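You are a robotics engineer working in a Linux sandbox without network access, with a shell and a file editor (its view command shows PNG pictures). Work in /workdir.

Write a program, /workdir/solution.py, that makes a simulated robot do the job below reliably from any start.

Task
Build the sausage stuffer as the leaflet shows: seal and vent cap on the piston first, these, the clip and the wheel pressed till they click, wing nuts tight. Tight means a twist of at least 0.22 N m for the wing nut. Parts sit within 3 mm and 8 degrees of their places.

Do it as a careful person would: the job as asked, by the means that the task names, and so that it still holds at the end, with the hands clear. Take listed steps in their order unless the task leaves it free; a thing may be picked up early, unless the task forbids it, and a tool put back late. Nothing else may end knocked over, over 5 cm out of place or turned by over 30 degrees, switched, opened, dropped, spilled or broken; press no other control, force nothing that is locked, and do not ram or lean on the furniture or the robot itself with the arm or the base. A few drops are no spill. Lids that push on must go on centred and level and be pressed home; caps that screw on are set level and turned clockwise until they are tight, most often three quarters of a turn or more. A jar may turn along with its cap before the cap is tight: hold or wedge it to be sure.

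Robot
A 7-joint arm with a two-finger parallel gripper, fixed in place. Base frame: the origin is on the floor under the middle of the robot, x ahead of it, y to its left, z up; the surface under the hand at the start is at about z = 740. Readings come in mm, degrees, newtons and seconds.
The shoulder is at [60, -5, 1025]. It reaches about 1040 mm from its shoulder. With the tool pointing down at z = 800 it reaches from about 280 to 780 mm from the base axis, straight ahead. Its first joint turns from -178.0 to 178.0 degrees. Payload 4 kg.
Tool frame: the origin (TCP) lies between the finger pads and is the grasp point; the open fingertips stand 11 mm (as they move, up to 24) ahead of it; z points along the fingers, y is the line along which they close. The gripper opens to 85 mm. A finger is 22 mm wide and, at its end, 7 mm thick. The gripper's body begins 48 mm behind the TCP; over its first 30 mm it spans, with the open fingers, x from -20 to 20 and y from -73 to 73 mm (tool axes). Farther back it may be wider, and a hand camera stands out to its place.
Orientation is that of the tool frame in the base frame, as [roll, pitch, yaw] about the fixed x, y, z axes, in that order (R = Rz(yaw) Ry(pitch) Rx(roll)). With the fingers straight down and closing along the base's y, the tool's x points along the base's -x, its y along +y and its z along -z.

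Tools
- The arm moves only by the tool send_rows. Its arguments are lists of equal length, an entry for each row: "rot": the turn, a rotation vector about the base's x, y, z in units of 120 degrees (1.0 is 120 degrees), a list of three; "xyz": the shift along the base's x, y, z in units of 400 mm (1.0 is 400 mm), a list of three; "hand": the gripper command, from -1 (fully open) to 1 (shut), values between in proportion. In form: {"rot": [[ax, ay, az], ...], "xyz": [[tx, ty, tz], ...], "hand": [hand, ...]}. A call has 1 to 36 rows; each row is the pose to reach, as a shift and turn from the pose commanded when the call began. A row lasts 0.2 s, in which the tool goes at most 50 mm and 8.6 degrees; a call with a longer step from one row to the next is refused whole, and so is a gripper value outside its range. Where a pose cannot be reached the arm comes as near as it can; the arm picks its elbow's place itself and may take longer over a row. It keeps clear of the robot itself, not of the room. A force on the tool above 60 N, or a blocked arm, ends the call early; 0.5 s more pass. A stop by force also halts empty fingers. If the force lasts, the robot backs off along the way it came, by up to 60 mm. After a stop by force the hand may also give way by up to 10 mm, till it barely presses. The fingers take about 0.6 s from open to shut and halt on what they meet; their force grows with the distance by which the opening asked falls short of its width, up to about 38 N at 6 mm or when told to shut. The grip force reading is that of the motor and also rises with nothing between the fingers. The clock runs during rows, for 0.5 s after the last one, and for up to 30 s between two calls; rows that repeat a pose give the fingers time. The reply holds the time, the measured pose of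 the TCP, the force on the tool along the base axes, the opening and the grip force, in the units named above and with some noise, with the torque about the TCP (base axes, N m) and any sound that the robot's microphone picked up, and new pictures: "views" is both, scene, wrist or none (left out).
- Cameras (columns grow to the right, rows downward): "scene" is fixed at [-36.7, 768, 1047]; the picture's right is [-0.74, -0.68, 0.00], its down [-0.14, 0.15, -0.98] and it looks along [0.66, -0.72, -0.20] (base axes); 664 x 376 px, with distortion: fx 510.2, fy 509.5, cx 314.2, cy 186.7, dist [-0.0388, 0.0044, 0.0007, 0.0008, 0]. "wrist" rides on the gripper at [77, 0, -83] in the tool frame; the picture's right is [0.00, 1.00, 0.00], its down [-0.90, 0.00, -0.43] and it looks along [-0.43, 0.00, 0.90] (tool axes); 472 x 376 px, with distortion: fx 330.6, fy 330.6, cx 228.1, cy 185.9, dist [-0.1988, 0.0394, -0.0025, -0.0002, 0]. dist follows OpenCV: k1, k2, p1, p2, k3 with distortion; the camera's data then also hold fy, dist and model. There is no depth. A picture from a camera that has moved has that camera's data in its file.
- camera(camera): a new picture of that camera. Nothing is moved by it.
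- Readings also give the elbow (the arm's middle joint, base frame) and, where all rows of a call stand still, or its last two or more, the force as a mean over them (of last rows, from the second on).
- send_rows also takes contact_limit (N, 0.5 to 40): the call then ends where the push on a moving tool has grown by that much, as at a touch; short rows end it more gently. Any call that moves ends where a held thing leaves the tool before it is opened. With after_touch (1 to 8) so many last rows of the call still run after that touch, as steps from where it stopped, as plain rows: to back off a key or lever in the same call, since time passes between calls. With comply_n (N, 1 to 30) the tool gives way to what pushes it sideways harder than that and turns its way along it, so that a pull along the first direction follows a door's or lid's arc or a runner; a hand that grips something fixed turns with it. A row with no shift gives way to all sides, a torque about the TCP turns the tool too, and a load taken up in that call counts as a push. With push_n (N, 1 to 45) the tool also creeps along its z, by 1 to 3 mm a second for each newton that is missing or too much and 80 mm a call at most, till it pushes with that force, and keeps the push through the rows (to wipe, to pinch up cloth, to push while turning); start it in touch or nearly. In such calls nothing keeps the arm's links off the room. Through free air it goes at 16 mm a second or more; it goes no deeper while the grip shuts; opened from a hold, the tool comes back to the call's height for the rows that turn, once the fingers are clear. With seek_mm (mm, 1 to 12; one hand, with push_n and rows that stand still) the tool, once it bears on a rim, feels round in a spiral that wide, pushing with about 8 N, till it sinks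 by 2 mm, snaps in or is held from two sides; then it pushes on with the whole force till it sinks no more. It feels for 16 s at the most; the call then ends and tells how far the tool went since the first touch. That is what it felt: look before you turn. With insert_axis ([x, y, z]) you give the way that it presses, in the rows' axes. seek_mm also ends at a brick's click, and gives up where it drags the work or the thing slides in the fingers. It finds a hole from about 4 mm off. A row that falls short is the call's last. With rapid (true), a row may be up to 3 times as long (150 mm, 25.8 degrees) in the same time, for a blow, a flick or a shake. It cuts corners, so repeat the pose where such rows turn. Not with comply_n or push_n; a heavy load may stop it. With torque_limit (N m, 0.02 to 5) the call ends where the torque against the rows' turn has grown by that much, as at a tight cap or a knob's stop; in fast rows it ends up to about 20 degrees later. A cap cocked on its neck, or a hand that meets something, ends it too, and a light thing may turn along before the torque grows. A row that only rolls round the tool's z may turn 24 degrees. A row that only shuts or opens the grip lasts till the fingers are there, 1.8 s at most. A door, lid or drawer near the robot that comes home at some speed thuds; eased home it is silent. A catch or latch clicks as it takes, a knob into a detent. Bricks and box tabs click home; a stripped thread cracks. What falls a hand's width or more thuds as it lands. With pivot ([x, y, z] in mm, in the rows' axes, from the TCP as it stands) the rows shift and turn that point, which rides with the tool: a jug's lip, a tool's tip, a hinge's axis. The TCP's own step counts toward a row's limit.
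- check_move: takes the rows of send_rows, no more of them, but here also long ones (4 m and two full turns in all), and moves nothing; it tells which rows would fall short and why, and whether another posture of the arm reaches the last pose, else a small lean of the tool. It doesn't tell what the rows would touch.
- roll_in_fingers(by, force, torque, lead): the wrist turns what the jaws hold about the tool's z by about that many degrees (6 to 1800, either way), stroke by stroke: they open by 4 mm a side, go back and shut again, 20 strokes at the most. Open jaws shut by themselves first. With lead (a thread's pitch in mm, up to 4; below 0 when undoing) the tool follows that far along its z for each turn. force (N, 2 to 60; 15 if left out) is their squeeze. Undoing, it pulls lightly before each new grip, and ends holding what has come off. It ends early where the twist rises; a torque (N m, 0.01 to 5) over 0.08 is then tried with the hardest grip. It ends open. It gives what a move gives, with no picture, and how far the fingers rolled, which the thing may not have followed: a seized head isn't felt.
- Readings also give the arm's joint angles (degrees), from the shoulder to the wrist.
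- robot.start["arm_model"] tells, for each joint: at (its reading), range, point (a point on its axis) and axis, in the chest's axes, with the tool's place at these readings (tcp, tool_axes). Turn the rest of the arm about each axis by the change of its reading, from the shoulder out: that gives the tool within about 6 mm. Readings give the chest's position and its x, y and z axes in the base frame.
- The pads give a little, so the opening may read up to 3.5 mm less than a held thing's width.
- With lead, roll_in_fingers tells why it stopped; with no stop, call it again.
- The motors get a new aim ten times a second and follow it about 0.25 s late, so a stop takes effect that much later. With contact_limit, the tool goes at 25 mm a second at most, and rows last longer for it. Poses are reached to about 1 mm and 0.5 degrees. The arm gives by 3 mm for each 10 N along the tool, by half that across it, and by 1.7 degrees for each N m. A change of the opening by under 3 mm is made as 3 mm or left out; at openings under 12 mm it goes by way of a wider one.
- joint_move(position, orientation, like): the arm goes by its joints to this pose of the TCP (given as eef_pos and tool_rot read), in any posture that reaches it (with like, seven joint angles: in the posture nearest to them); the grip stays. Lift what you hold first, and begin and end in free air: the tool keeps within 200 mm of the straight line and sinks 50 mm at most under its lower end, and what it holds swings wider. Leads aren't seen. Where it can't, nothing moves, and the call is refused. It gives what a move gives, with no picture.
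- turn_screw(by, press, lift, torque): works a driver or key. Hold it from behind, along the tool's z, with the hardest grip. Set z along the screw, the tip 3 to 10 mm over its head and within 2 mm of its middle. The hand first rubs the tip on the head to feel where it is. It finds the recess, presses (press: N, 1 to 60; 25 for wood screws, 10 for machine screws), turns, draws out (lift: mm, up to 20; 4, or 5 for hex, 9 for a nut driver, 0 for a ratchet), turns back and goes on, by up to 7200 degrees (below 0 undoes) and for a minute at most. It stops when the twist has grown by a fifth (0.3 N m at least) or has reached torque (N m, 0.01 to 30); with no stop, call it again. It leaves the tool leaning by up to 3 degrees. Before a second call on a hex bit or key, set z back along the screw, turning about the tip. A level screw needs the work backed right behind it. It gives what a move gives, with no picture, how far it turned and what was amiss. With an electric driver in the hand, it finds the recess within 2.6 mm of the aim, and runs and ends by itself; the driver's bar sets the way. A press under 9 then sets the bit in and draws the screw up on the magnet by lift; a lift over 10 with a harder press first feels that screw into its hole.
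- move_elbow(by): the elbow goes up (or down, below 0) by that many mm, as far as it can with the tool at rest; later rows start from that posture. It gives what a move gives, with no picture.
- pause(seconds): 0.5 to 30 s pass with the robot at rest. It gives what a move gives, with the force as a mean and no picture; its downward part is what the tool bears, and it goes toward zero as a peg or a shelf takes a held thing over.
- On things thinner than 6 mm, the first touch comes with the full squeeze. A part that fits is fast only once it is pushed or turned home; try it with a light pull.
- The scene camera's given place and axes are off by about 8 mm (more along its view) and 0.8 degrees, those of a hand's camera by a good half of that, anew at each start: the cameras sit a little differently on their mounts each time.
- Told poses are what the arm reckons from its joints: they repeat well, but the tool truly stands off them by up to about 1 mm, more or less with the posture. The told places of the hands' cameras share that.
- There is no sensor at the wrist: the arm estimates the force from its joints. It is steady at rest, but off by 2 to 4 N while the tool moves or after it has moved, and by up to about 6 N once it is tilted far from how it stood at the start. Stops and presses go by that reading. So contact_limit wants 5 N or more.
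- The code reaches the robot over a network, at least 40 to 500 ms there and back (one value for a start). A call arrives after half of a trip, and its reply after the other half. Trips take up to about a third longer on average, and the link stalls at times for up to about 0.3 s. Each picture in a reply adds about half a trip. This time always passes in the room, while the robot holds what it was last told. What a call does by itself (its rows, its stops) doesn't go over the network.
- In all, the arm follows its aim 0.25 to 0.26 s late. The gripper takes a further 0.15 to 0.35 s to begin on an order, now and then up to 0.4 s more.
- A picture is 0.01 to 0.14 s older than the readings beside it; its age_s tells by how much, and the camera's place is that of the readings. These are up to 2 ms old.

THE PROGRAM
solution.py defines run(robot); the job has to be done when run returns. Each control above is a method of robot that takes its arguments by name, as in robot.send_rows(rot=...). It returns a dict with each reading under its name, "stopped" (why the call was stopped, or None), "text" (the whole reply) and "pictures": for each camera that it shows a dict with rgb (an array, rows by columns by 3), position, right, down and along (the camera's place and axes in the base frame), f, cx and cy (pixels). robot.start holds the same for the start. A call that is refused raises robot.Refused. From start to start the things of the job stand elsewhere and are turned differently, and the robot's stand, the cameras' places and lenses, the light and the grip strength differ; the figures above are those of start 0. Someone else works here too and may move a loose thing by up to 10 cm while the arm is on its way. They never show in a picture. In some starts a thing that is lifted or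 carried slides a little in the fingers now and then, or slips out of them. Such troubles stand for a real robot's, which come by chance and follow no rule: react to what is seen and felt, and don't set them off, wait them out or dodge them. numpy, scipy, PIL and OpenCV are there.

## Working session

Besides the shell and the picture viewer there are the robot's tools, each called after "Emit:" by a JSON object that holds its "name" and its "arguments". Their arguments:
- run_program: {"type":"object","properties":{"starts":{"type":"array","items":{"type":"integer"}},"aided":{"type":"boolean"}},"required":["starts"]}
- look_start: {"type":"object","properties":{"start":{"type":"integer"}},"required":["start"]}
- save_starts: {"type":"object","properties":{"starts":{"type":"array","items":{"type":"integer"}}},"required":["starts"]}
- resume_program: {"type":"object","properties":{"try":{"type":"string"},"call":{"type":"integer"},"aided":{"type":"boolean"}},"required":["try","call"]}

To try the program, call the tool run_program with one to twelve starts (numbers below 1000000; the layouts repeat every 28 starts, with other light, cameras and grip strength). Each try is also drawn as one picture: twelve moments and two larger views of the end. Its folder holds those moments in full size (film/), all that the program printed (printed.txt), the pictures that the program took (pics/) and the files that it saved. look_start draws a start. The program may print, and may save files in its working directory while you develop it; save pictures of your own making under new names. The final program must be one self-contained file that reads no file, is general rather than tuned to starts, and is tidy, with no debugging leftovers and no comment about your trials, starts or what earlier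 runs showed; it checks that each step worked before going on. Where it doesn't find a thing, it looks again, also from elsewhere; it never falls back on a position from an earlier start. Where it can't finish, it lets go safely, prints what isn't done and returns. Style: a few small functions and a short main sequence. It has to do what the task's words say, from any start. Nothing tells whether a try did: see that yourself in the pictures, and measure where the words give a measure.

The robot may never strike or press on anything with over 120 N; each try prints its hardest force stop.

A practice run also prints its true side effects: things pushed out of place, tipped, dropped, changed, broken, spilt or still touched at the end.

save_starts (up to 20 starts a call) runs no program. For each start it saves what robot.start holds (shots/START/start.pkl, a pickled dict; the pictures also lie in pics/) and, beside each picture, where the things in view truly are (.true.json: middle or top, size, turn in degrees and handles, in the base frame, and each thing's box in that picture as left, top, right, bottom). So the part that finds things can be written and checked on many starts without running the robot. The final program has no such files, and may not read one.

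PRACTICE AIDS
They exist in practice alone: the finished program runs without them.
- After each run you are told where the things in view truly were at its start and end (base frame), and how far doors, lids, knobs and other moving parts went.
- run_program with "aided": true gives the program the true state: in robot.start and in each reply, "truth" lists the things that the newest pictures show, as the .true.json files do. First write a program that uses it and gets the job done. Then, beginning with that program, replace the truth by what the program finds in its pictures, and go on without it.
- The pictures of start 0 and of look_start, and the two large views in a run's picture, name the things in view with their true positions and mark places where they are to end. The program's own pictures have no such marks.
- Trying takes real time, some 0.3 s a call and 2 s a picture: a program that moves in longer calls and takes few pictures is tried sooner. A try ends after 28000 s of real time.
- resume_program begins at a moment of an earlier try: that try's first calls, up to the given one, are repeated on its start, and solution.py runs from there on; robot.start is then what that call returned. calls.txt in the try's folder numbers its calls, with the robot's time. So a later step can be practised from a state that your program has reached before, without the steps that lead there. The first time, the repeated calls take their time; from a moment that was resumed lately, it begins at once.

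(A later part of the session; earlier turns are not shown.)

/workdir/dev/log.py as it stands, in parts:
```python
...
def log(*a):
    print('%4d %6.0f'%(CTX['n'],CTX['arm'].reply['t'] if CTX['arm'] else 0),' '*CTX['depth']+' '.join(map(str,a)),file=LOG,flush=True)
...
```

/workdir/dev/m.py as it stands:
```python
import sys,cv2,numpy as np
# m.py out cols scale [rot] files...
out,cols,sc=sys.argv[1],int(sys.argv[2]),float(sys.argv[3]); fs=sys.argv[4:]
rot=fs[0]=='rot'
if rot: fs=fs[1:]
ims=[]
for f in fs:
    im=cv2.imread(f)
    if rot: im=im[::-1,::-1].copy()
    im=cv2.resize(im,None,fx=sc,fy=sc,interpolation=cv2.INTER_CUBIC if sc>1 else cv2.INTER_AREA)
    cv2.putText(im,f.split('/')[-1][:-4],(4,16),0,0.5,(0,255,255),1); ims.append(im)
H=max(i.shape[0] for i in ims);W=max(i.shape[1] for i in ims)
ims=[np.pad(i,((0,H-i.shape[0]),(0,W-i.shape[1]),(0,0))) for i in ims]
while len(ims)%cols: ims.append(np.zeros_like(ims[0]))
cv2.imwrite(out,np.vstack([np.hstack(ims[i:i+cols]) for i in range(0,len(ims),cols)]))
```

Emit:
{"name": "run_program", "arguments": {"starts": [2,13,3,5,6,7,8,10,12,14,15,16], "aided": true}}

```text
start 2: the program ran to its end; ended at 1635 s after 844 calls; force stops 0; side effects: none; picture: runs/027_start2/film.png
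truly, at the start (base frame, mm): stuffer stand middle [570.0, 229.0, 824.0], turned -89.0 degrees; stuffer barrel middle [622.0, 481.0, 797.0], turned -168.0 degrees; stuffing nozzle middle [434.0, 298.0, 751.0], turned -60.0 degrees; stuffer piston middle [665.0, -61.0, 822.0], turned -70.0 degrees; stuffer crosshead middle [477.0, 75.0, 751.0], turned 160.0 degrees; nozzle clip middle [345.0, 500.0, 748.0], turned 170.0 degrees; piston seal middle [463.0, 414.0, 745.0], turned 154.0 degrees; vent cap middle [352.0, 52.0, 746.0], turned 95.0 degrees; wing nut middle [395.0, -58.0, 750.0], turned 76.0 degrees; wing nut middle [341.0, 221.0, 750.0], turned -134.0 degrees; hand wheel middle [550.0, -95.0, 752.0], turned 28.0 degrees; yellow sprouting tier middle [431.0, -205.0, 761.0], turned 61.0 degrees; orange sprouting tier middle [606.0, -229.0, 761.0], turned 11.0 degrees; siphon cap middle [453.0, -343.0, 751.0], turned -89.0 degrees; wooden lid knob middle [383.0, -359.0, 754.0], turned -89.0 degrees; sprouter catch bowl middle [579.0, -401.0, 765.0], turned -89.0 degrees
truly, at the end (base frame, mm): stuffer stand middle [571.0, 228.0, 824.0], turned -89.0 degrees; stuffer barrel middle [574.0, 229.0, 811.0], turned -88.0 degrees; stuffing nozzle middle [493.0, 228.0, 771.0], turned -89.0 degrees; stuffer piston middle [579.0, 229.0, 841.0], turned -89.0 degrees; stuffer crosshead middle [580.0, 230.0, 893.0], turned -89.0 degrees; nozzle clip middle [524.0, 228.0, 788.0], turned 91.0 degrees; piston seal middle [579.0, 229.0, 773.0], turned 82.0 degrees; vent cap middle [580.0, 210.0, 787.0], turned -103.0 degrees; wing nut middle [579.0, 291.0, 906.0], turned 97.0 degrees; wing nut middle [581.0, 167.0, 906.0], turned 103.0 degrees; hand wheel middle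 [579.0, 229.0, 924.0], turned -29.0 degrees; leaflet middle [818.0, 232.0, 873.0], turned -89.0 degrees
Trying to fit the nozzle: the nozzle has shifted in the fingers.
Trying to fit the clip: the clip is not where it was.
The sausage stuffer is built.

start 13: the program ran to its end; ended at 1774 s after 840 calls; force stops 0; side effects: none; picture: runs/027_start13/film.png
truly, at the start (base frame, mm): stuffer stand middle [676.0, 335.0, 824.0], turned -89.0 degrees; stuffer barrel middle [475.0, 519.0, 797.0], turned 113.0 degrees; stuffing nozzle middle [574.0, 465.0, 751.0], turned -85.0 degrees; stuffer piston middle [623.0, 49.0, 822.0], turned 27.0 degrees; stuffer crosshead middle [563.0, 187.0, 751.0], turned 176.0 degrees; nozzle clip middle [492.0, 409.0, 748.0], turned -102.0 degrees; piston seal middle [632.0, 588.0, 745.0], turned -40.0 degrees; vent cap middle [454.0, 286.0, 746.0], turned -75.0 degrees; wing nut middle [496.0, 319.0, 750.0], turned 117.0 degrees; wing nut middle [505.0, 84.0, 750.0], turned -17.0 degrees; hand wheel middle [719.0, 119.0, 752.0], turned -30.0 degrees; yellow sprouting tier middle [537.0, -98.0, 761.0], turned 61.0 degrees; orange sprouting tier middle [712.0, -123.0, 761.0], turned 11.0 degrees
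truly, at the end (base frame, mm): stuffer stand middle [605.0, 301.0, 824.0], turned -84.0 degrees; stuffer barrel middle [609.0, 301.0, 811.0], turned -84.0 degrees; stuffing nozzle middle [527.0, 292.0, 771.0], turned -84.0 degrees; stuffer piston middle [614.0, 301.0, 841.0], turned -84.0 degrees; stuffer crosshead middle [614.0, 302.0, 893.0], turned -84.0 degrees; nozzle clip middle [559.0, 296.0, 788.0], turned -86.0 degrees; piston seal middle [614.0, 301.0, 773.0], turned 133.0 degrees; vent cap middle [616.0, 282.0, 787.0], turned -54.0 degrees; wing nut middle [608.0, 363.0, 906.0], turned 112.0 degrees; wing nut middle [621.0, 240.0, 906.0], turned 106.0 degrees; hand wheel middle [614.0, 301.0, 924.0], turned -23.0 degrees; leaflet middle [924.0, 339.0, 873.0], turned -89.0 degrees
The sausage stuffer is built.

start 3: the program ran to its end; ended at 1287 s after 702 calls; force stops 0; side effects: none; picture: runs/027_start3/film.png
truly, at the start (base frame, mm): stuffer stand middle [606.0, 264.0, 824.0], turned -89.0 degrees; stuffer barrel middle [588.0, 437.0, 797.0], turned -29.0 degrees; stuffing nozzle middle [459.0, 368.0, 751.0], turned -95.0 degrees; stuffer piston middle [658.0, 76.0, 822.0], turned -151.0 degrees; stuffer crosshead middle [503.0, 89.0, 751.0], turned 54.0 degrees; nozzle clip middle [673.0, 508.0, 748.0], turned -167.0 degrees; piston seal middle [411.0, 469.0, 745.0], turned -8.0 degrees; vent cap middle [386.0, -56.0, 746.0], turned 164.0 degrees; wing nut middle [378.0, 223.0, 750.0], turned -104.0 degrees; wing nut middle [412.0, 167.0, 750.0], turned 107.0 degrees; hand wheel middle [531.0, -10.0, 752.0], turned 39.0 degrees; yellow sprouting tier middle [466.0, -169.0, 761.0], turned 61.0 degrees; orange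 sprouting tier middle [641.0, -193.0, 761.0], turned 11.0 degrees; siphon cap middle [488.0, -307.0, 751.0], turned -89.0 degrees
truly, at the end (base frame, mm): stuffer stand middle [605.0, 265.0, 824.0], turned -89.0 degrees; stuffer barrel middle [608.0, 265.0, 811.0], turned -89.0 degrees; stuffing nozzle middle [527.0, 264.0, 771.0], turned -89.0 degrees; stuffer piston middle [613.0, 265.0, 841.0], turned -89.0 degrees; stuffer crosshead middle [613.0, 265.0, 893.0], turned 91.0 degrees; nozzle clip middle [558.0, 264.0, 788.0], turned -89.0 degrees; piston seal middle [613.0, 265.0, 773.0], turned 9.0 degrees; vent cap middle [613.0, 246.0, 787.0], turned -97.0 degrees; wing nut middle [615.0, 203.0, 906.0], turned -170.0 degrees; wing nut middle [613.0, 327.0, 906.0], turned 97.0 degrees; hand wheel middle [613.0, 265.0, 924.0], turned -56.0 degrees; leaflet middle [853.0, 268.0, 873.0], turned -89.0 degrees
The sausage stuffer is built.

start 5: the program ran to its end; ended at 479 s after 266 calls; force stops 0; side effects: none; picture: runs/027_start5/film.png
truly, at the start (base frame, mm): stuffer stand middle [642.0, 224.0, 824.0], turned -64.0 degrees; stuffer barrel middle [673.0, 435.0, 797.0], turned -150.0 degrees; stuffing nozzle middle [521.0, 303.0, 751.0], turned -57.0 degrees; stuffer piston middle [569.0, 49.0, 822.0], turned 44.0 degrees; stuffer crosshead middle [485.0, 107.0, 751.0], turned 30.0 degrees; nozzle clip middle [440.0, 414.0, 748.0], turned -132.0 degrees; piston seal middle [531.0, 453.0, 745.0], turned 34.0 degrees; vent cap middle [451.0, -5.0, 746.0], turned -66.0 degrees; wing nut middle [486.0, 398.0, 750.0], turned 131.0 degrees; wing nut middle [445.0, 225.0, 750.0], turned 84.0 degrees; hand wheel middle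 [661.0, -24.0, 752.0], turned 133.0 degrees
truly, at the end (base frame, mm): stuffer stand middle [642.0, 224.0, 824.0], turned -64.0 degrees; stuffer barrel middle [673.0, 435.0, 797.0], turned -150.0 degrees; stuffing nozzle middle [521.0, 303.0, 751.0], turned -57.0 degrees; stuffer piston middle [557.0, 54.0, 822.0], turned 52.0 degrees; stuffer crosshead middle [485.0, 107.0, 751.0], turned 30.0 degrees; nozzle clip middle [440.0, 414.0, 748.0], turned -132.0 degrees; piston seal middle [524.0, 465.0, 745.0], turned 37.0 degrees; vent cap middle [451.0, -5.0, 746.0], turned -66.0 degrees; wing nut middle [486.0, 398.0, 750.0], turned 131.0 degrees; wing nut middle [445.0, 225.0, 750.0], turned 84.0 degrees; hand wheel middle [661.0, -24.0, 752.0], turned 133.0 degrees; yellow sprouting tier middle [502.0, -204.0, 761.0], turned 61.0 degrees; orange sprouting tier middle [677.0, -229.0, 761.0], turned 11.0 degrees; leaflet middle [889.0, 233.0, 873.0], turned -89.0 degrees
Trying to fit the seal: the piston is not where it was.
Trying to fit the seal: it slipped out of the fingers.
Trying to fit the seal: it has not clicked.
Trying to fit the seal: it has not clicked.
Trying to fit the seal: it has not clicked.
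Not done: fit the seal, fit the vent cap, bring the stand within reach, fit the barrel, fit the nozzle, fit the clip, fit the piston, fit the crosshead, fit the wing nut, fit the wing nut, fit the wheel.

start 6: the program ran to its end; ended at 976 s after 555 calls; force stops 0; side effects: none; picture: runs/027_start6/film.png
truly, at the start (base frame, mm): stuffer stand middle [598.0, 317.0, 824.0], turned -117.0 degrees; stuffer barrel middle [643.0, 524.0, 797.0], turned -48.0 degrees; stuffing nozzle middle [445.0, 473.0, 751.0], turned -71.0 degrees; stuffer piston middle [654.0, 154.0, 822.0], turned -134.0 degrees; stuffer crosshead middle [536.0, 122.0, 751.0], turned -77.0 degrees; nozzle clip middle [420.0, 588.0, 748.0], turned -108.0 degrees; piston seal middle [561.0, 614.0, 745.0], turned -19.0 degrees; vent cap middle [419.0, 216.0, 746.0], turned -156.0 degrees; wing nut middle [484.0, 547.0, 750.0], turned 9.0 degrees; wing nut middle [583.0, 14.0, 750.0], turned -166.0 degrees; hand wheel middle [403.0, 292.0, 752.0], turned -169.0 degrees
truly, at the end (base frame, mm): stuffer stand middle [579.0, 308.0, 824.0], turned -115.0 degrees; stuffer barrel middle [582.0, 307.0, 811.0], turned -115.0 degrees; stuffing nozzle middle [463.0, 495.0, 751.0], turned -63.0 degrees; stuffer piston middle [654.0, 155.0, 822.0], turned -135.0 degrees; stuffer crosshead middle [536.0, 122.0, 751.0], turned -77.0 degrees; nozzle clip middle [420.0, 588.0, 748.0], turned -108.0 degrees; piston seal middle [654.0, 155.0, 754.0], turned -47.0 degrees; vent cap middle [640.0, 141.0, 768.0], turned -148.0 degrees; wing nut middle [484.0, 547.0, 750.0], turned 9.0 degrees; wing nut middle [583.0, 14.0, 750.0], turned -166.0 degrees; hand wheel middle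 [403.0, 292.0, 752.0], turned -169.0 degrees; leaflet middle [853.0, 339.0, 873.0], turned -89.0 degrees
Trying to fit the nozzle: the nozzle has shifted in the fingers.
Trying to fit the nozzle: the nozzle has shifted in the fingers.
Trying to fit the nozzle: the nozzle has shifted in the fingers.
Trying to fit the nozzle: the nozzle has shifted in the fingers.
Trying to fit the nozzle: the nozzle has shifted in the fingers.
Not done: fit the nozzle, fit the clip, fit the piston, fit the crosshead, fit the wing nut, fit the wing nut, fit the wheel.

start 7: the program ran to its end; ended at 1454 s after 775 calls; force stops 0; side effects: none; picture: runs/027_start7/film.png
truly, at the start (base frame, mm): stuffer stand middle [686.0, 176.0, 824.0], turned -108.0 degrees; stuffer barrel middle [731.0, 443.0, 797.0], turned 159.0 degrees; stuffing nozzle middle [497.0, 232.0, 751.0], turned -69.0 degrees; stuffer piston middle [502.0, 87.0, 822.0], turned 70.0 degrees; stuffer crosshead middle [501.0, -39.0, 751.0], turned -132.0 degrees; nozzle clip middle [526.0, 328.0, 748.0], turned 46.0 degrees; piston seal middle [609.0, 378.0, 745.0], turned -111.0 degrees; vent cap middle [427.0, 149.0, 746.0], turned 17.0 degrees; wing nut middle [512.0, 464.0, 750.0], turned 91.0 degrees; wing nut middle [601.0, -72.0, 750.0], turned -73.0 degrees; hand wheel middle [643.0, -126.0, 752.0], turned -54.0 degrees; yellow sprouting tier middle [537.0, -240.0, 761.0], turned 61.0 degrees; orange sprouting tier middle [712.0, -264.0, 761.0], turned 11.0 degrees
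truly, at the end (base frame, mm): stuffer stand middle [655.0, 169.0, 824.0], turned -106.0 degrees; stuffer barrel middle [658.0, 167.0, 811.0], turned -105.0 degrees; stuffing nozzle middle [580.0, 191.0, 771.0], turned -106.0 degrees; stuffer piston middle [663.0, 166.0, 841.0], turned -108.0 degrees; stuffer crosshead middle [664.0, 166.0, 893.0], turned -106.0 degrees; nozzle clip middle [610.0, 182.0, 788.0], turned 74.0 degrees; piston seal middle [663.0, 166.0, 773.0], turned 6.0 degrees; vent cap middle [657.0, 147.0, 787.0], turned -89.0 degrees; wing nut middle [680.0, 226.0, 906.0], turned 95.0 degrees; wing nut middle [647.0, 107.0, 906.0], turned 2.0 degrees; hand wheel middle [663.0, 166.0, 924.0], turned -75.0 degrees; leaflet middle [924.0, 197.0, 873.0], turned -89.0 degrees
Trying to fit the crosshead: the crosshead is not where it was.
The sausage stuffer is built.

start 8: the program ran to its end; ended at 1639 s after 767 calls; force stops 0; side effects: none; picture: runs/027_start8/film.png
truly, at the start (base frame, mm): stuffer stand middle [577.0, 356.0, 824.0], turned -100.0 degrees; stuffer barrel middle [566.0, 596.0, 797.0], turned 3.0 degrees; stuffing nozzle middle [426.0, 408.0, 751.0], turned -65.0 degrees; stuffer piston middle [415.0, 105.0, 822.0], turned 55.0 degrees; stuffer crosshead middle [660.0, 160.0, 751.0], turned 144.0 degrees; nozzle clip middle [394.0, 502.0, 748.0], turned -42.0 degrees; piston seal middle [408.0, 260.0, 745.0], turned -86.0 degrees; vent cap middle [336.0, 62.0, 746.0], turned -162.0 degrees; wing nut middle [369.0, 357.0, 750.0], turned -83.0 degrees; wing nut middle [483.0, 187.0, 750.0], turned 43.0 degrees; hand wheel middle [564.0, 123.0, 752.0], turned -141.0 degrees
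truly, at the end (base frame, mm): stuffer stand middle [562.0, 348.0, 824.0], turned -97.0 degrees; stuffer barrel middle [565.0, 348.0, 811.0], turned -97.0 degrees; stuffing nozzle middle [484.0, 358.0, 771.0], turned -97.0 degrees; stuffer piston middle [570.0, 347.0, 841.0], turned -97.0 degrees; stuffer crosshead middle [570.0, 347.0, 893.0], turned -97.0 degrees; nozzle clip middle [516.0, 354.0, 788.0], turned -98.0 degrees; piston seal middle [570.0, 347.0, 773.0], turned 41.0 degrees; vent cap middle [567.0, 327.0, 787.0], turned -66.0 degrees; wing nut middle [563.0, 285.0, 906.0], turned -84.0 degrees; wing nut middle [579.0, 408.0, 906.0], turned 97.0 degrees; hand wheel middle [570.0, 347.0, 924.0], turned 122.0 degrees; leaflet middle [818.0, 374.0, 873.0], turned -89.0 degrees
Trying to fit the clip: the clip is not where it was.
The sausage stuffer is built.

start 10: the program ran to its end; ended at 1476 s after 835 calls; force stops 0; side effects: none; picture: runs/027_start10/film.png
truly, at the start (base frame, mm): stuffer stand middle [657.0, 251.0, 824.0], turned -84.0 degrees; stuffer barrel middle [710.0, 470.0, 797.0], turned -72.0 degrees; stuffing nozzle middle [484.0, 321.0, 751.0], turned -79.0 degrees; stuffer piston middle [714.0, 71.0, 822.0], turned -134.0 degrees; stuffer crosshead middle [548.0, 16.0, 751.0], turned -141.0 degrees; nozzle clip middle [432.0, 258.0, 748.0], turned -86.0 degrees; piston seal middle [575.0, 512.0, 745.0], turned -41.0 degrees; vent cap middle [443.0, 390.0, 746.0], turned 145.0 degrees; wing nut middle [507.0, 206.0, 750.0], turned 122.0 degrees; wing nut middle [567.0, 405.0, 750.0], turned 36.0 degrees; hand wheel middle [777.0, -6.0, 752.0], turned 95.0 degrees
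truly, at the end (base frame, mm): stuffer stand middle [637.0, 229.0, 824.0], turned -87.0 degrees; stuffer barrel middle [641.0, 229.0, 811.0], turned -88.0 degrees; stuffing nozzle middle [559.0, 224.0, 771.0], turned -87.0 degrees; stuffer piston middle [646.0, 228.0, 841.0], turned -87.0 degrees; stuffer crosshead middle [646.0, 229.0, 893.0], turned 93.0 degrees; nozzle clip middle [591.0, 227.0, 788.0], turned -87.0 degrees; piston seal middle [646.0, 228.0, 773.0], turned -28.0 degrees; wing nut middle [643.0, 292.0, 906.0], turned 16.0 degrees; wing nut middle [650.0, 168.0, 906.0], turned 87.0 degrees; hand wheel middle [646.0, 229.0, 924.0], turned 123.0 degrees; leaflet middle [924.0, 268.0, 873.0], turned -89.0 degrees
Trying to fit the seal: it has not clicked.
Trying to fit the wing nut: the fingers missed it.
The sausage stuffer is built.

start 12: the program ran to its end; ended at 746 s after 417 calls; force stops 0; side effects: none; picture: runs/027_start12/film.png
truly, at the start (base frame, mm): stuffer stand middle [633.0, 304.0, 824.0], turned -68.0 degrees; stuffer barrel middle [684.0, 496.0, 797.0], turned -61.0 degrees; stuffing nozzle middle [509.0, 422.0, 751.0], turned -55.0 degrees; stuffer piston middle [706.0, 114.0, 822.0], turned -130.0 degrees; stuffer crosshead middle [509.0, 96.0, 751.0], turned 15.0 degrees; nozzle clip middle [432.0, 466.0, 748.0], turned -43.0 degrees; piston seal middle [548.0, 571.0, 745.0], turned -1.0 degrees; vent cap middle [422.0, 18.0, 746.0], turned -128.0 degrees; wing nut middle [486.0, 483.0, 750.0], turned -141.0 degrees; wing nut middle [420.0, 201.0, 750.0], turned 85.0 degrees; hand wheel middle [613.0, 2.0, 752.0], turned 7.0 degrees
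truly, at the end (base frame, mm): stuffer stand middle [633.0, 304.0, 824.0], turned -68.0 degrees; stuffer barrel middle [684.0, 496.0, 797.0], turned -61.0 degrees; stuffing nozzle middle [509.0, 422.0, 751.0], turned -55.0 degrees; stuffer piston middle [678.0, 108.0, 822.0], turned 165.0 degrees; stuffer crosshead middle [509.0, 96.0, 751.0], turned 15.0 degrees; nozzle clip middle [432.0, 466.0, 748.0], turned -43.0 degrees; piston seal middle [678.0, 108.0, 754.0], turned -96.0 degrees; vent cap middle [660.0, 113.0, 769.0], turned 155.0 degrees; wing nut middle [486.0, 483.0, 750.0], turned -141.0 degrees; wing nut middle [420.0, 201.0, 750.0], turned 85.0 degrees; hand wheel middle [613.0, 2.0, 752.0], turned 7.0 degrees; orange sprouting tier middle [677.0, -158.0, 761.0], turned 11.0 degrees; leaflet middle [898.0, -327.0, 873.0], turned -89.0 degrees; sprouter catch bowl middle [649.0, -330.0, 765.0], turned -89.0 degrees; siphon cap middle [523.0, -272.0, 751.0], turned -89.0 degrees; yellow sprouting tier middle [501.0, -134.0, 761.0], turned 61.0 degrees
Trying to fit the vent cap: the vent cap has shifted in the fingers.
Trying to fit the vent cap: it slipped out of the fingers.
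Trying to fit the vent cap: the vent cap is nowhere to be seen.
Trying to fit the vent cap: the vent cap is nowhere to be seen.
Trying to fit the vent cap: the vent cap is nowhere to be seen.
Not done: fit the vent cap, bring the stand within reach, fit the barrel, fit the nozzle, fit the clip, fit the piston, fit the crosshead, fit the wing nut, fit the wing nut, fit the wheel.

start 14: the program ran to its end; ended at 526 s after 270 calls; force stops 0; side effects: none; picture: runs/027_start14/film.png
truly, at the start (base frame, mm): stuffer stand middle [610.0, 423.0, 824.0], turned -71.0 degrees; stuffer barrel middle [593.0, 664.0, 797.0], turned 161.0 degrees; stuffing nozzle middle [423.0, 405.0, 751.0], turned -109.0 degrees; stuffer piston middle [619.0, 216.0, 822.0], turned -145.0 degrees; stuffer crosshead middle [478.0, 193.0, 751.0], turned -5.0 degrees; nozzle clip middle [388.0, 587.0, 748.0], turned -42.0 degrees; piston seal middle [428.0, 686.0, 745.0], turned -139.0 degrees; vent cap middle [548.0, 291.0, 746.0], turned 12.0 degrees; wing nut middle [484.0, 563.0, 750.0], turned 158.0 degrees; wing nut middle [727.0, 182.0, 750.0], turned -83.0 degrees; hand wheel middle [679.0, 137.0, 752.0], turned -127.0 degrees; yellow sprouting tier middle [466.0, -28.0, 761.0], turned 61.0 degrees; orange sprouting tier middle [641.0, -52.0, 761.0], turned 11.0 degrees
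truly, at the end (base frame, mm): stuffer stand middle [551.0, 379.0, 824.0], turned -70.0 degrees; stuffer barrel middle [593.0, 664.0, 797.0], turned 161.0 degrees; stuffing nozzle middle [423.0, 405.0, 751.0], turned -109.0 degrees; stuffer piston middle [618.0, 215.0, 822.0], turned -144.0 degrees; stuffer crosshead middle [478.0, 193.0, 751.0], turned -5.0 degrees; nozzle clip middle [388.0, 587.0, 748.0], turned -42.0 degrees; piston seal middle [618.0, 215.0, 754.0], turned 160.0 degrees; vent cap middle [602.0, 204.0, 768.0], turned -107.0 degrees; wing nut middle [484.0, 563.0, 750.0], turned 158.0 degrees; wing nut middle [727.0, 182.0, 750.0], turned -83.0 degrees; hand wheel middle [679.0, 137.0, 752.0], turned -127.0 degrees; leaflet middle [853.0, 410.0, 873.0], turned -89.0 degrees
Trying to fit the barrel: there is no room to look.
Trying to fit the barrel: there is no room to look.
Trying to fit the barrel: there is no room to look.
Trying to fit the barrel: there is no room to look.
Trying to fit the barrel: there is no room to look.
Not done: fit the barrel, fit the nozzle, fit the clip, fit the piston, fit the crosshead, fit the wing nut, fit the wing nut, fit the wheel.

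start 15: the program ran to its end; ended at 1534 s after 770 calls; force stops 0; side effects: none; picture: runs/027_start15/film.png
truly, at the start (base frame, mm): stuffer stand middle [570.0, 371.0, 824.0], turned -89.0 degrees; stuffer barrel middle [588.0, 599.0, 797.0], turned 68.0 degrees; stuffing nozzle middle [415.0, 453.0, 751.0], turned -85.0 degrees; stuffer piston middle [596.0, 190.0, 822.0], turned -141.0 degrees; stuffer crosshead middle [436.0, 157.0, 751.0], turned 171.0 degrees; nozzle clip middle [350.0, 602.0, 748.0], turned -72.0 degrees; piston seal middle [450.0, 629.0, 745.0], turned -60.0 degrees; vent cap middle [521.0, 108.0, 746.0], turned 135.0 degrees; wing nut middle [377.0, 535.0, 750.0], turned -171.0 degrees; wing nut middle [457.0, 259.0, 750.0], turned 141.0 degrees; hand wheel middle [633.0, 88.0, 752.0], turned -150.0 degrees; yellow sprouting tier middle [431.0, -63.0, 761.0], turned 61.0 degrees; orange sprouting tier middle [606.0, -87.0, 761.0], turned 11.0 degrees; siphon cap middle [453.0, -201.0, 751.0], turned -89.0 degrees; wooden lid knob middle [383.0, -217.0, 754.0], turned -89.0 degrees; siphon cap middle [454.0, -261.0, 751.0], turned -89.0 degrees
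truly, at the end (base frame, mm): stuffer stand middle [559.0, 362.0, 824.0], turned -88.0 degrees; stuffer barrel middle [563.0, 362.0, 811.0], turned -86.0 degrees; stuffing nozzle middle [480.0, 360.0, 771.0], turned -88.0 degrees; stuffer piston middle [568.0, 362.0, 841.0], turned -87.0 degrees; stuffer crosshead middle [568.0, 361.0, 893.0], turned -88.0 degrees; nozzle clip middle [512.0, 360.0, 788.0], turned -88.0 degrees; piston seal middle [568.0, 362.0, 773.0], turned -78.0 degrees; vent cap middle [569.0, 342.0, 787.0], turned -53.0 degrees; wing nut middle [566.0, 424.0, 906.0], turned -169.0 degrees; wing nut middle [569.0, 300.0, 906.0], turned -80.0 degrees; hand wheel middle [568.0, 362.0, 924.0], turned -146.0 degrees; leaflet middle [818.0, 374.0, 873.0], turned -89.0 degrees
The sausage stuffer is built.

start 16: the program ran to its end; ended at 598 s after 311 calls; force stops 0; side effects: none; picture: runs/027_start16/film.png
truly, at the start (base frame, mm): stuffer stand middle [641.0, 300.0, 824.0], turned -89.0 degrees; stuffer barrel middle [724.0, 536.0, 797.0], turned -34.0 degrees; stuffing nozzle middle [495.0, 380.0, 751.0], turned -60.0 degrees; stuffer piston middle [717.0, 105.0, 822.0], turned -127.0 degrees; stuffer crosshead middle [496.0, 137.0, 751.0], turned 16.0 degrees; nozzle clip middle [448.0, 244.0, 748.0], turned -6.0 degrees; piston seal middle [498.0, 557.0, 745.0], turned -169.0 degrees; vent cap middle [619.0, 27.0, 746.0], turned 16.0 degrees; wing nut middle [402.0, 437.0, 750.0], turned 38.0 degrees; wing nut middle [411.0, 308.0, 750.0], turned -176.0 degrees; hand wheel middle [446.0, -8.0, 752.0], turned 90.0 degrees
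truly, at the end (base frame, mm): stuffer stand middle [614.0, 288.0, 824.0], turned -88.0 degrees; stuffer barrel middle [724.0, 536.0, 797.0], turned -34.0 degrees; stuffing nozzle middle [495.0, 380.0, 751.0], turned -60.0 degrees; stuffer piston middle [599.0, -52.0, 822.0], turned 143.0 degrees; stuffer crosshead middle [496.0, 137.0, 751.0], turned 16.0 degrees; nozzle clip middle [448.0, 244.0, 748.0], turned -6.0 degrees; piston seal middle [599.0, -52.0, 754.0], turned 61.0 degrees; vent cap middle [583.0, -40.0, 768.0], turned 125.0 degrees; wing nut middle [402.0, 437.0, 750.0], turned 38.0 degrees; wing nut middle [411.0, 308.0, 750.0], turned -176.0 degrees; hand wheel middle [446.0, -8.0, 752.0], turned 90.0 degrees; leaflet middle [889.0, 304.0, 873.0], turned -89.0 degrees
Trying to fit the barrel: there is no room to look.
Trying to fit the barrel: there is no room to look.
Trying to fit the barrel: there is no room to look.
Trying to fit the barrel: there is no room to look.
Trying to fit the barrel: there is no room to look.
Not done: fit the barrel, fit the nozzle, fit the clip, fit the piston, fit the crosshead, fit the wing nut, fit the wing nut, fit the wheel.
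```

```bash
cd /workdir/runs && cat > ../dev/sight.py <<'EOF'
import sys,re,glob,collections,numpy as np
d=collections.defaultdict(list)
for f in sorted(glob.glob('/workdir/runs/%s*/log.txt'%sys.argv[1])):
    for l in open(f):
        m=re.search(r'(\d+) +\d+ +SIGHT (.*?)\d? px ([\d.]+) old est-true \((.*?)\) .*tilt (\d+) fit est-true \((.*?)\)',l)
        if m: d[m[2]].append((f.split('/')[3][4:],int(m[1]),float(m[3]),np.array(m[4].split(),float),np.array(m[6].split(),float),int(m[5])))
for k,v in d.items():
    ok=[e for e in v if e[2]<=2.5]
    print(k,len(v),'px med %.1f'%np.median([e[2] for e in v]),'| small: old rms',np.sqrt(np.mean([e[3]**2 for e in ok],0)).round(1) if ok else '','fit rms',np.sqrt(np.mean([e[4]**2 for e in ok],0)).round(1) if ok else '')
    for e in v:
        if e[2]>2.5: print('    ',*e)
EOF
python3 ../dev/sight.py 027; awk '/===== fit the nozzle/{f=1} f' 027_start6/log.txt | sed 's/  */ /g' | cut -c1-190 | head -40
```

```text
seal 23 px med 1.6 | small: old rms [0.6 0.8 0.9] fit rms [0.6 0.7 0.7]
     start12 84 3.5 [1.3 0.1 0.2] [-0.  -0.5  0.1] 0
     start15 90 2.7 [ 0.9 -0.5 -0.9] [-0.1 -0.7 -1.4] 1
     start16 85 2.7 [ 1.1  0.1 -0.9] [-0.2 -0.4 -0.4] 2
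     start8 92 3.1 [ 0.1 -0.8 -1.1] [-0.6  0.4 -0.7] 2
vent cap 21 px med 1.2 | small: old rms [0.6 0.5 1.2] fit rms [0.6 1.2 1.4]
     start13 275 2.7 [ 0.  -1.   1.9] [-1.  -0.6  1.5] 2
barrel 8 px med 1.1 | small: old rms [0.7 0.7 0.4] fit rms [0.6 0.7 0.7]
nozzle 14 px med 1.6 | small: old rms [0.5 0.5 0.5] fit rms [0.5 0.8 0.8]
clip 7 px med 0.9 | small: old rms [0.9 0.3 0.7] fit rms [0.9 0.4 2. ]
piston 7 px med 0.9 | small: old rms [0.6 0.4 0.4] fit rms [0.6 0.7 1.1]
crosshead 7 px med 1.5 | small: old rms [0.6 0.9 0.4] fit rms [0.3 0.8 0.7]
     start2 569 2.9 [-0.3 -0.   0.1] [-0.9  0.9 -0.1] 0
wing nut 14 px med 1.2 | small: old rms [0.6 0.7 0.8] fit rms [0.9 0.9 0.7]
wheel 7 px med 1.4 | small: old rms [0.7 0.8 0.3] fit rms [0.8 0.9 0.5]
     start15 753 2.9 [ 0.2  0.7 -0.4] [ 0.3 -0.7 -0.2] 1
     start2 828 10.1 [0.4 0.2 7. ] [0.8 0.8 1.2] 0
 335 631 ===== fit the nozzle cpu 54
 335 631 mount nozzle 0
 335 631 fit nozzle
 335 631 fetch nozzle
 335 631 find nozzle
 339 637 locate nozzle 0.51+0.79 0.45+0.30 0.31 [476.4 484.1 755.7 | 8.0 0.0 -71.3] est-true (-0.5 0.3 -0.0) yaw -71/-71 tilt 8
 339 637 pick nozzle grip(18)
 339 637 take nozzle grip(18)
 344 646 align nozzle d (-0.0 -0.1 0.0 0.0 -0.0 0.0) m 0.82 [476.4 484.0 755.7 | 8.0 0.0 -71.2] est-true (-0.6 0.2 -0.0) yaw -71/-71 tilt 8
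 349 654 insert nozzle [0.0 -53.3 31.5 | 0.0 0.0 0.0]
 354 661 align nozzle d (0.3 0.4 0.9 0.2 -0.9 0.3) m 0.73 [539.5 329.0 818.8 | 0.3 0.6 -115.4] est-true (0.7 0.6 0.6) yaw -115/-115 tilt 0
 354 661 SIGHT nozzle px 1.0 old est-true (0.5 0.4 0.1) yaw -116/-115 tilt 0 fit est-true (0.7 0.6 0.6) yaw -115/-115 tilt 0
 354 661 align stand d (0.2 -0.1 0.0 0.0 0.0 -0.1) m 0.53 [587.6 305.7 740.0 | 0.0 0.0 -115.4] est-true (0.2 1.7 1.6) yaw -115/-115 tilt 0
 357 665 lower 51
 358 668 . [509.8 342.6 823.3 | -179.8 -17.5 -25.6] F (-0.2 0.5 2.9) Tz 0.01 gap 18.1 stopped in row 9: the force on the tool changed by 
 358 668 bear 8 (1.1 1.4 0.1)
 359 669 . [509.4 343.2 821.8 | 180.0 -17.5 -25.5] F (0.1 0.4 4.5) Tz 0.07 gap 18.1 
 360 670 . [508.2 343.7 819.6 | 180.0 -17.4 -25.4] F (0.6 1.8 5.7) Tz -0.11 gap 18.1 
 361 671 . [508.3 343.7 818.2 | 180.0 -17.5 -25.4] F (-0.3 -0.9 6.0) Tz 0.06 gap 17.6 
 362 673 . [508.2 343.7 816.8 | 180.0 -17.5 -25.4] F (-0.2 -0.4 6.0) Tz 0.14 gap 17.6 
 363 674 . [507.8 343.4 815.4 | 180.0 -17.5 -25.4] F (1.4 1.0 4.3) Tz 0.06 gap 17.6 
 364 675 . [508.5 341.5 812.4 | 179.7 -17.5 -25.5] F (2.0 -0.1 3.5) Tz -0.05 gap 17.6 
 365 676 . [508.2 342.1 810.0 | 179.8 -17.4 -25.4] F (-0.1 0.2 4.0) Tz 0.01 gap 17.6 
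 366 678 . [508.8 341.4 807.4 | 179.8 -17.4 -25.4] F (1.9 1.7 2.5) Tz -0.04 gap 17.6 
 367 679 . [508.9 340.9 804.0 | 179.8 -17.4 -25.4] F (0.0 0.1 5.2) Tz -0.02 gap 17.6 
 368 680 . [509.0 340.9 804.0 | 179.8 -17.5 -25.5] F (-0.7 -0.4 8.2) Tz -0.04 gap 17.6 
 372 684 align nozzle d (4.7 -2.0 -1.2 0.6 1.6 0.5) m 0.26 [544.9 325.9 817.3 | -1.7 -0.3 -114.8] est-true (-1.9 1.2 13.3) yaw -115/-113 tilt 51
 372 684 TROUBLE the nozzle has shifted in the fingers
 372 684 recover
 372 684 set_down [476.4 484.0 755.7 | 8.0 0.0 -71.2]
 375 690 lower 17
 376 693 . [442.6 472.7 771.0 | -180.0 -25.2 18.9] F (2.8 0.0 1.1) Tz 0.08 gap 17.3 stopped in row 10: the force on the tool changed b 
 377 694 release
 380 698 mount nozzle 1
 380 698 find stand
 384 705 locate stand 0.75+0.34 0.75+0.62 0.49+0.26 0.45+0.32 [586.7 305.9 740.0 | 0.0 0.0 -115.9] est-true (-0.7 2.0 1.6) yaw -116/-115 tilt 0
 384 705 fit nozzle
 384 705 fetch nozzle
 384 705 find nozzle
 387 711 locate nozzle 0.69+0.80 0.69+0.41 0.47+0.25 0.37 [478.0 487.5 755.7 | 8.0 0.0 -69.8] est-true (-0.6 0.8 -0.0) yaw -70/-70 tilt 8
```

```bash
cd /workdir/runs && grep -E "calibrate|align stand|locate stand" 027_start6/log.txt | tail -16 | sed 's/  */ /g' | cut -c1-170; grep -E "stopped in row" 027_start6/log.txt | awk '$1>335' | sed 's/  */ /g' | cut -c1-70; python3 ../dev/m.py ../tmp/a.png 2 1 027_start6/v0354_stand.jpg 027_start6/v0354_nozzle.jpg
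```

```text
 29 37 calibrate [615.5 333.5 740.0 | 0.0 0.0 62.4] (10.5 0.7 -7.5 0.3 1.1 0.2) m 0.30
 29 37 calibrate [618.3 315.0 740.0 | 0.0 0.0 -117.9] (11.3 -2.7 -1.0 -1.8 0.8 1.1) m 0.31
 29 37 calibrate [604.3 313.3 740.0 | 0.0 0.0 -116.9] (0.8 6.9 -7.1 -0.3 0.2 0.2) m 0.68
 51 110 calibrate [605.5 313.7 740.0 | 0.0 0.0 -117.0] (-0.6 -1.5 -0.6 -0.0 0.1 0.0) m 0.67
 248 470 align stand d (0.5 0.1 0.0 0.0 0.0 0.1) m 0.67 [606.0 313.7 740.0 | 0.0 0.0 -116.9] est-true (-0.3 0.9 1.6) yaw -117/-117 tilt 0
 263 497 locate stand 0.83+0.62 0.83+0.36 0.57+0.27 0.57+0.26 0.55+0.31 0.55+0.29 [587.7 306.1 740.0 | 0.0 0.0 -115.2] est-true (0.3 2.1 1.6) yaw -115/-115 tilt 0
 324 613 align stand d (-0.3 -0.4 0.0 0.0 0.0 -0.1) m 0.48 [587.4 305.8 740.0 | 0.0 0.0 -115.3] est-true (0.0 1.7 1.6) yaw -115/-115 tilt 0
 354 661 align stand d (0.2 -0.1 0.0 0.0 0.0 -0.1) m 0.53 [587.6 305.7 740.0 | 0.0 0.0 -115.4] est-true (0.2 1.7 1.6) yaw -115/-115 tilt 0
 384 705 locate stand 0.75+0.34 0.75+0.62 0.49+0.26 0.45+0.32 [586.7 305.9 740.0 | 0.0 0.0 -115.9] est-true (-0.7 2.0 1.6) yaw -116/-115 tilt 0
 401 735 align stand d (1.2 -0.3 0.0 0.0 0.0 0.5) m 0.52 [587.8 305.7 740.0 | 0.0 0.0 -115.4] est-true (0.4 1.7 1.6) yaw -115/-115 tilt 0
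 428 775 locate stand 0.75+0.37 0.75+0.61 0.49+0.26 0.45+0.29 [586.6 305.9 740.0 | 0.0 0.0 -115.7] est-true (-0.8 1.9 1.6) yaw -116/-115 tilt 0
 444 803 align stand d (1.2 -0.1 0.0 0.0 0.0 0.3) m 0.54 [587.8 305.7 740.0 | 0.0 0.0 -115.4] est-true (0.4 1.7 1.6) yaw -115/-115 tilt 0
 474 848 locate stand 0.75+0.34 0.75+0.61 0.49+0.25 0.45+0.31 [586.3 305.7 740.0 | 0.0 0.0 -115.8] est-true (-1.0 1.8 1.6) yaw -116/-115 tilt 0
 490 874 align stand d (1.3 0.1 0.0 0.0 0.0 0.4) m 0.52 [587.6 305.9 740.0 | 0.0 0.0 -115.4] est-true (0.2 1.8 1.6) yaw -115/-115 tilt 0
 518 915 locate stand 0.74+0.35 0.74+0.60 0.48+0.24 0.45+0.30 [586.6 305.4 740.0 | 0.0 0.0 -116.0] est-true (-0.8 1.5 1.6) yaw -116/-115 tilt 0
 534 943 align stand d (0.2 -0.0 0.0 0.0 0.0 0.2) m 0.51 [586.7 305.4 740.0 | 0.0 0.0 -115.8] est-true (-0.7 1.4 1.6) yaw -116/-115 tilt 0
 358 668 . [509.8 342.6 823.3 | -179.8 -17.5 -25.6] F (-0.2 0.5 2.9) T
 376 693 . [442.6 472.7 771.0 | -180.0 -25.2 18.9] F (2.8 0.0 1.1) Tz 
 405 741 . [509.9 343.2 823.1 | -179.8 -16.7 -25.5] F (0.6 1.5 1.0) Tz
 420 763 . [444.4 474.8 772.2 | 179.5 -24.9 20.5] F (2.1 0.5 1.1) Tz 0
 448 809 . [510.0 343.1 822.8 | 180.0 -17.0 -25.2] F (0.3 1.4 -1.0) Tz
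 466 835 . [449.2 478.7 777.5 | 179.7 -25.1 21.3] F (2.4 0.1 -0.2) Tz 
 494 881 . [510.5 343.3 823.6 | -179.8 -16.9 -25.6] F (1.7 -0.6 0.1) T
 510 904 . [453.0 488.6 778.2 | 180.0 -24.5 31.9] F (2.3 0.1 -0.8) Tz 
 537 948 . [508.6 343.2 821.2 | -179.7 -17.2 -25.7] F (3.0 0.8 -0.4) T
 551 969 . [458.6 491.3 771.3 | 179.9 -25.0 26.1] F (0.6 0.8 4.0) Tz 0
```

View /workdir/tmp/a.png

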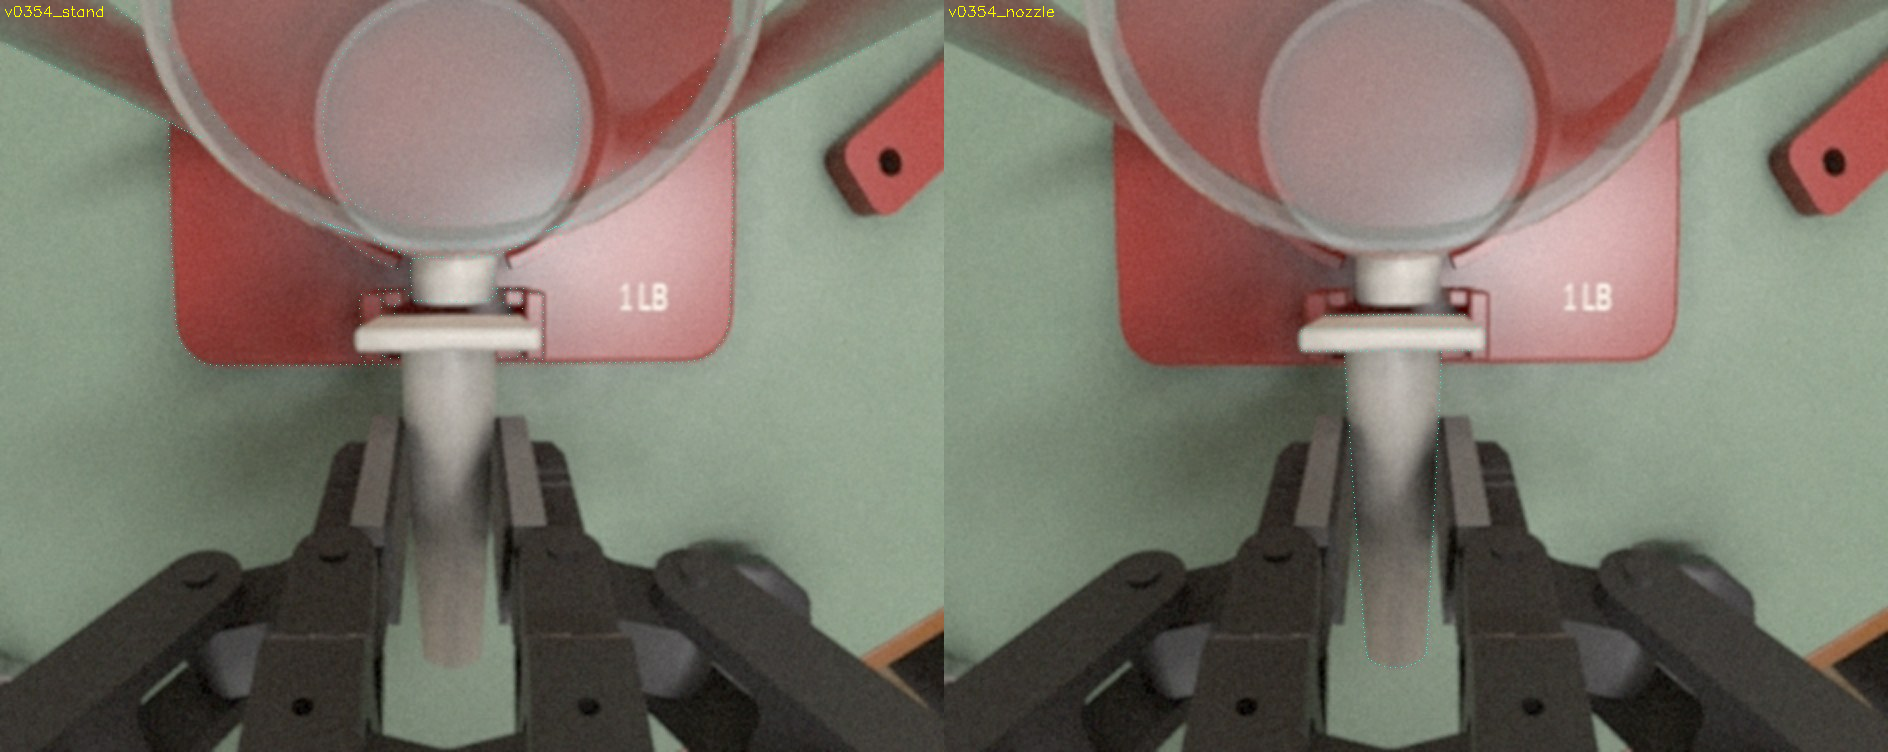

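```bash
cd /workdir/runs && awk '/===== fit the seal/{f=1} f' 027_start5/log.txt | sed 's/  */ /g' | cut -c1-170 | head -75
```

```text
 50 106 ===== fit the seal cpu 33
 50 106 mount seal 0
 50 106 fit seal
 50 106 fetch seal
 50 106 find piston
 54 115 locate piston 0.72+0.81 0.24 0.23 [569.0 48.9 740.0 | 0.0 0.0 3.6] est-true (0.0 -0.1 0.0) yaw 4/44 tilt 0
 66 137 align piston d (0.1 0.1 0.0 0.0 0.0 8.6) m 0.67 [569.2 49.0 740.0 | 0.0 0.0 12.2] est-true (0.2 -0.0 0.0) yaw 12/44 tilt 0
 66 137 align piston d (-0.0 -0.0 0.0 0.0 0.0 -0.6) m 0.68 [569.2 49.0 740.0 | 0.0 0.0 44.6] est-true (0.2 -0.0 0.0) yaw 45/44 tilt 0
 66 137 find seal
 72 151 locate seal 0.84+0.73 0.18 0.18 [530.9 452.6 740.0 | 0.0 0.0 0.4] est-true (-0.1 -0.4 -0.2) yaw 0/34 tilt 0
 72 151 pick seal grip(5)
 72 151 take seal grip(5)
 77 159 align seal d (0.2 -0.2 0.0 0.0 0.0 -0.0) m 0.75 [531.1 452.4 740.0 | 0.0 0.0 0.3] est-true (0.1 -0.6 -0.2) yaw 0/34 tilt 0
 82 167 insert seal [0.0 0.0 9.0 | 0.0 0.0 -60.0]
 88 175 align seal d (-0.4 -0.5 -0.8 0.8 -2.1 0.0) m 0.70 [569.2 48.5 917.5 | 1.5 -1.9 -15.3] est-true (-0.0 -0.6 -0.8) yaw -15/19 tilt 0
 88 175 SIGHT seal px 2.2 old est-true (0.6 0.0 -0.0) yaw -15/19 tilt 0 fit est-true (-0.0 -0.6 -0.8) yaw -15/19 tilt 0
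 88 175 align piston d (-0.8 -1.1 0.0 0.0 0.0 0.0) m 0.32 [568.4 47.8 740.0 | 0.0 0.0 44.6] est-true (-0.6 -1.2 0.0) yaw 45/44 tilt 0
 88 175 TROUBLE the piston is not where it was
 88 175 recover
 88 175 set_down [531.1 452.4 740.0 | 0.0 0.0 0.3]
 92 183 lower 17
 93 185 . [548.1 422.4 767.1 | 179.9 -49.9 45.3] F (2.5 0.5 4.6) Tz 0.24 gap 5.5 
 94 186 release
 97 191 mount seal 1
 97 191 find piston
 101 197 locate piston 0.71+0.81 0.25 0.23 [569.0 49.0 740.0 | 0.0 0.0 7.8] est-true (-0.0 -0.0 0.0) yaw 8/44 tilt 0
 113 219 align piston d (0.0 0.0 0.0 0.0 0.0 3.3) m 0.64 [569.0 49.0 740.0 | 0.0 0.0 11.1] est-true (0.0 0.0 0.0) yaw 11/44 tilt 0
 113 219 align piston d (0.0 0.0 0.0 0.0 0.0 -0.5) m 0.64 [569.0 49.1 740.0 | 0.0 0.0 43.6] est-true (0.0 0.1 0.0) yaw 44/44 tilt 0
 113 219 fit seal
 113 219 fetch seal
 113 219 find piston
 119 233 locate piston 0.70+0.81 0.25 0.24 [569.1 48.9 740.0 | 0.0 0.0 0.5] est-true (0.1 -0.1 0.0) yaw 1/44 tilt 0
 131 255 align piston d (0.1 0.1 0.0 0.0 0.0 -6.1) m 0.66 [569.1 49.0 740.0 | 0.0 0.0 -5.5] est-true (0.1 -0.0 0.0) yaw -6/44 tilt 0
 131 255 align piston d (0.0 0.0 0.0 0.0 0.0 -0.7) m 0.67 [569.1 49.0 740.0 | 0.0 0.0 44.8] est-true (0.1 -0.0 0.0) yaw 45/44 tilt 0
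 131 255 find seal
 137 268 locate seal 0.81+0.70 0.18 0.17 [531.9 451.8 740.0 | 0.0 0.0 -0.7] est-true (-0.1 -0.2 -0.2) yaw -1/35 tilt 0
 137 268 pick seal grip(5)
 137 268 take seal grip(5)
 142 276 align seal d (-0.1 -0.5 0.0 0.0 0.0 1.1) m 0.75 [531.8 451.3 740.0 | 0.0 0.0 0.4] est-true (-0.2 -0.7 -0.2) yaw 0/35 tilt 0
 145 282 insert seal [0.0 0.0 9.0 | 0.0 0.0 -45.0]
 146 283 . [500.9 467.2 896.4 | 179.6 -50.1 45.8] F (2.2 2.0 -0.3) Tz 0.02 gap 0.0 stopped in row 4: the held thing left the tool; th 
 146 283 TROUBLE it slipped out of the fingers
 146 283 recover
 147 284 mount seal 2
 147 284 find piston
 151 290 locate piston 0.71+0.82 0.25 0.23 [569.3 48.9 740.0 | 0.0 0.0 3.2] est-true (0.3 -0.1 0.0) yaw 3/44 tilt 0
 163 312 align piston d (-0.0 0.1 0.0 0.0 0.0 8.6) m 0.69 [569.2 49.0 740.0 | 0.0 0.0 11.8] est-true (0.2 -0.0 0.0) yaw 12/44 tilt 0
 163 312 align piston d (-0.0 -0.0 0.0 0.0 0.0 -0.1) m 0.69 [569.2 49.0 740.0 | 0.0 0.0 44.7] est-true (0.2 -0.0 0.0) yaw 45/44 tilt 0
 163 312 confirm seal [0.0 0.0 9.0 | 0.0 0.0 -45.0]
 164 312 align seal d (-0.1 0.4 -9.0 0.0 0.3 -0.3) m 0.46 [569.1 49.3 748.5 | 0.0 0.3 -0.7] est-true (45.1 -415.7 8.2) yaw -1/37 tilt 0
 164 312 -> 1
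 164 312 tamp seal
 169 322 align piston d (0.0 -0.0 0.0 0.0 0.0 0.0) m 0.60 [569.2 49.0 740.0 | 0.0 0.0 44.7] est-true (0.2 -0.0 0.0) yaw 45/44 tilt 0
 172 325 lower 13
 173 327 . [562.8 42.5 774.1 | -179.8 -56.4 44.3] F (2.6 0.4 0.4) Tz 0.28 gap 61.2 
 173 327 bear 34 (2.4 3.1 1.0)
 174 328 . [562.7 41.8 770.4 | -179.8 -56.4 44.3] F (1.7 0.0 0.4) Tz 0.20 gap 61.2 
 175 330 . [562.7 41.4 768.1 | -179.8 -56.5 44.4] F (1.0 0.6 6.0) Tz 0.15 gap 61.2 
 176 331 . [563.1 41.3 767.9 | -179.6 -56.7 44.4] F (0.3 0.7 14.0) Tz 0.16 gap 62.1 
 177 333 . [564.8 41.5 765.9 | -179.1 -57.1 44.1] F (-0.1 0.4 20.2) Tz 0.45 gap 70.8 
 178 334 . [562.8 41.4 766.8 | -178.0 -57.4 43.4] F (-2.6 1.1 25.3) Tz 0.17 gap 63.9 
 179 335 . [562.7 41.2 766.6 | -177.9 -57.8 43.3] F (-2.3 1.3 32.3) Tz -0.15 gap 64.4 
 180 336 . [562.7 41.2 766.6 | -177.8 -57.9 43.2] F (-0.8 1.1 34.0) Tz 0.38 gap 64.4 
 182 338 TROUBLE it has not clicked
 182 338 recover
 184 342 mount seal 3
 184 342 find piston
 189 351 locate piston 0.73+0.62 0.25 0.22 [567.7 49.0 740.0 | 0.0 0.0 0.4] est-true (0.7 -1.0 0.0) yaw 0/45 tilt 0
 201 373 align piston d (-0.1 0.6 0.0 0.0 0.0 -0.9) m 0.58 [567.6 49.6 740.0 | 0.0 0.0 -0.5] est-true (0.6 -0.4 0.0) yaw -0/45 tilt 0
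 201 373 align piston d (-0.0 0.0 0.0 0.0 0.0 0.1) m 0.58 [567.6 49.6 740.0 | 0.0 0.0 44.7] est-true (0.6 -0.4 0.0) yaw 45/45 tilt 0
 201 373 confirm seal [0.0 0.0 9.0 | 0.0 0.0 -45.0]
 202 373 align seal d (-0.2 0.1 -9.1 -0.0 0.2 0.3) m 0.46 [567.4 49.7 748.4 | -0.0 0.2 0.0] est-true (43.4 -415.3 8.1) yaw 0/37 tilt 0
 202 373 -> 1
 202 373 tamp seal
 207 382 align piston d (-0.1 -0.2 0.0 0.0 0.0 0.0) m 0.60 [567.5 49.4 740.0 | 0.0 0.0 44.7] est-true (0.5 -0.6 0.0) yaw 45/45 tilt 0
```

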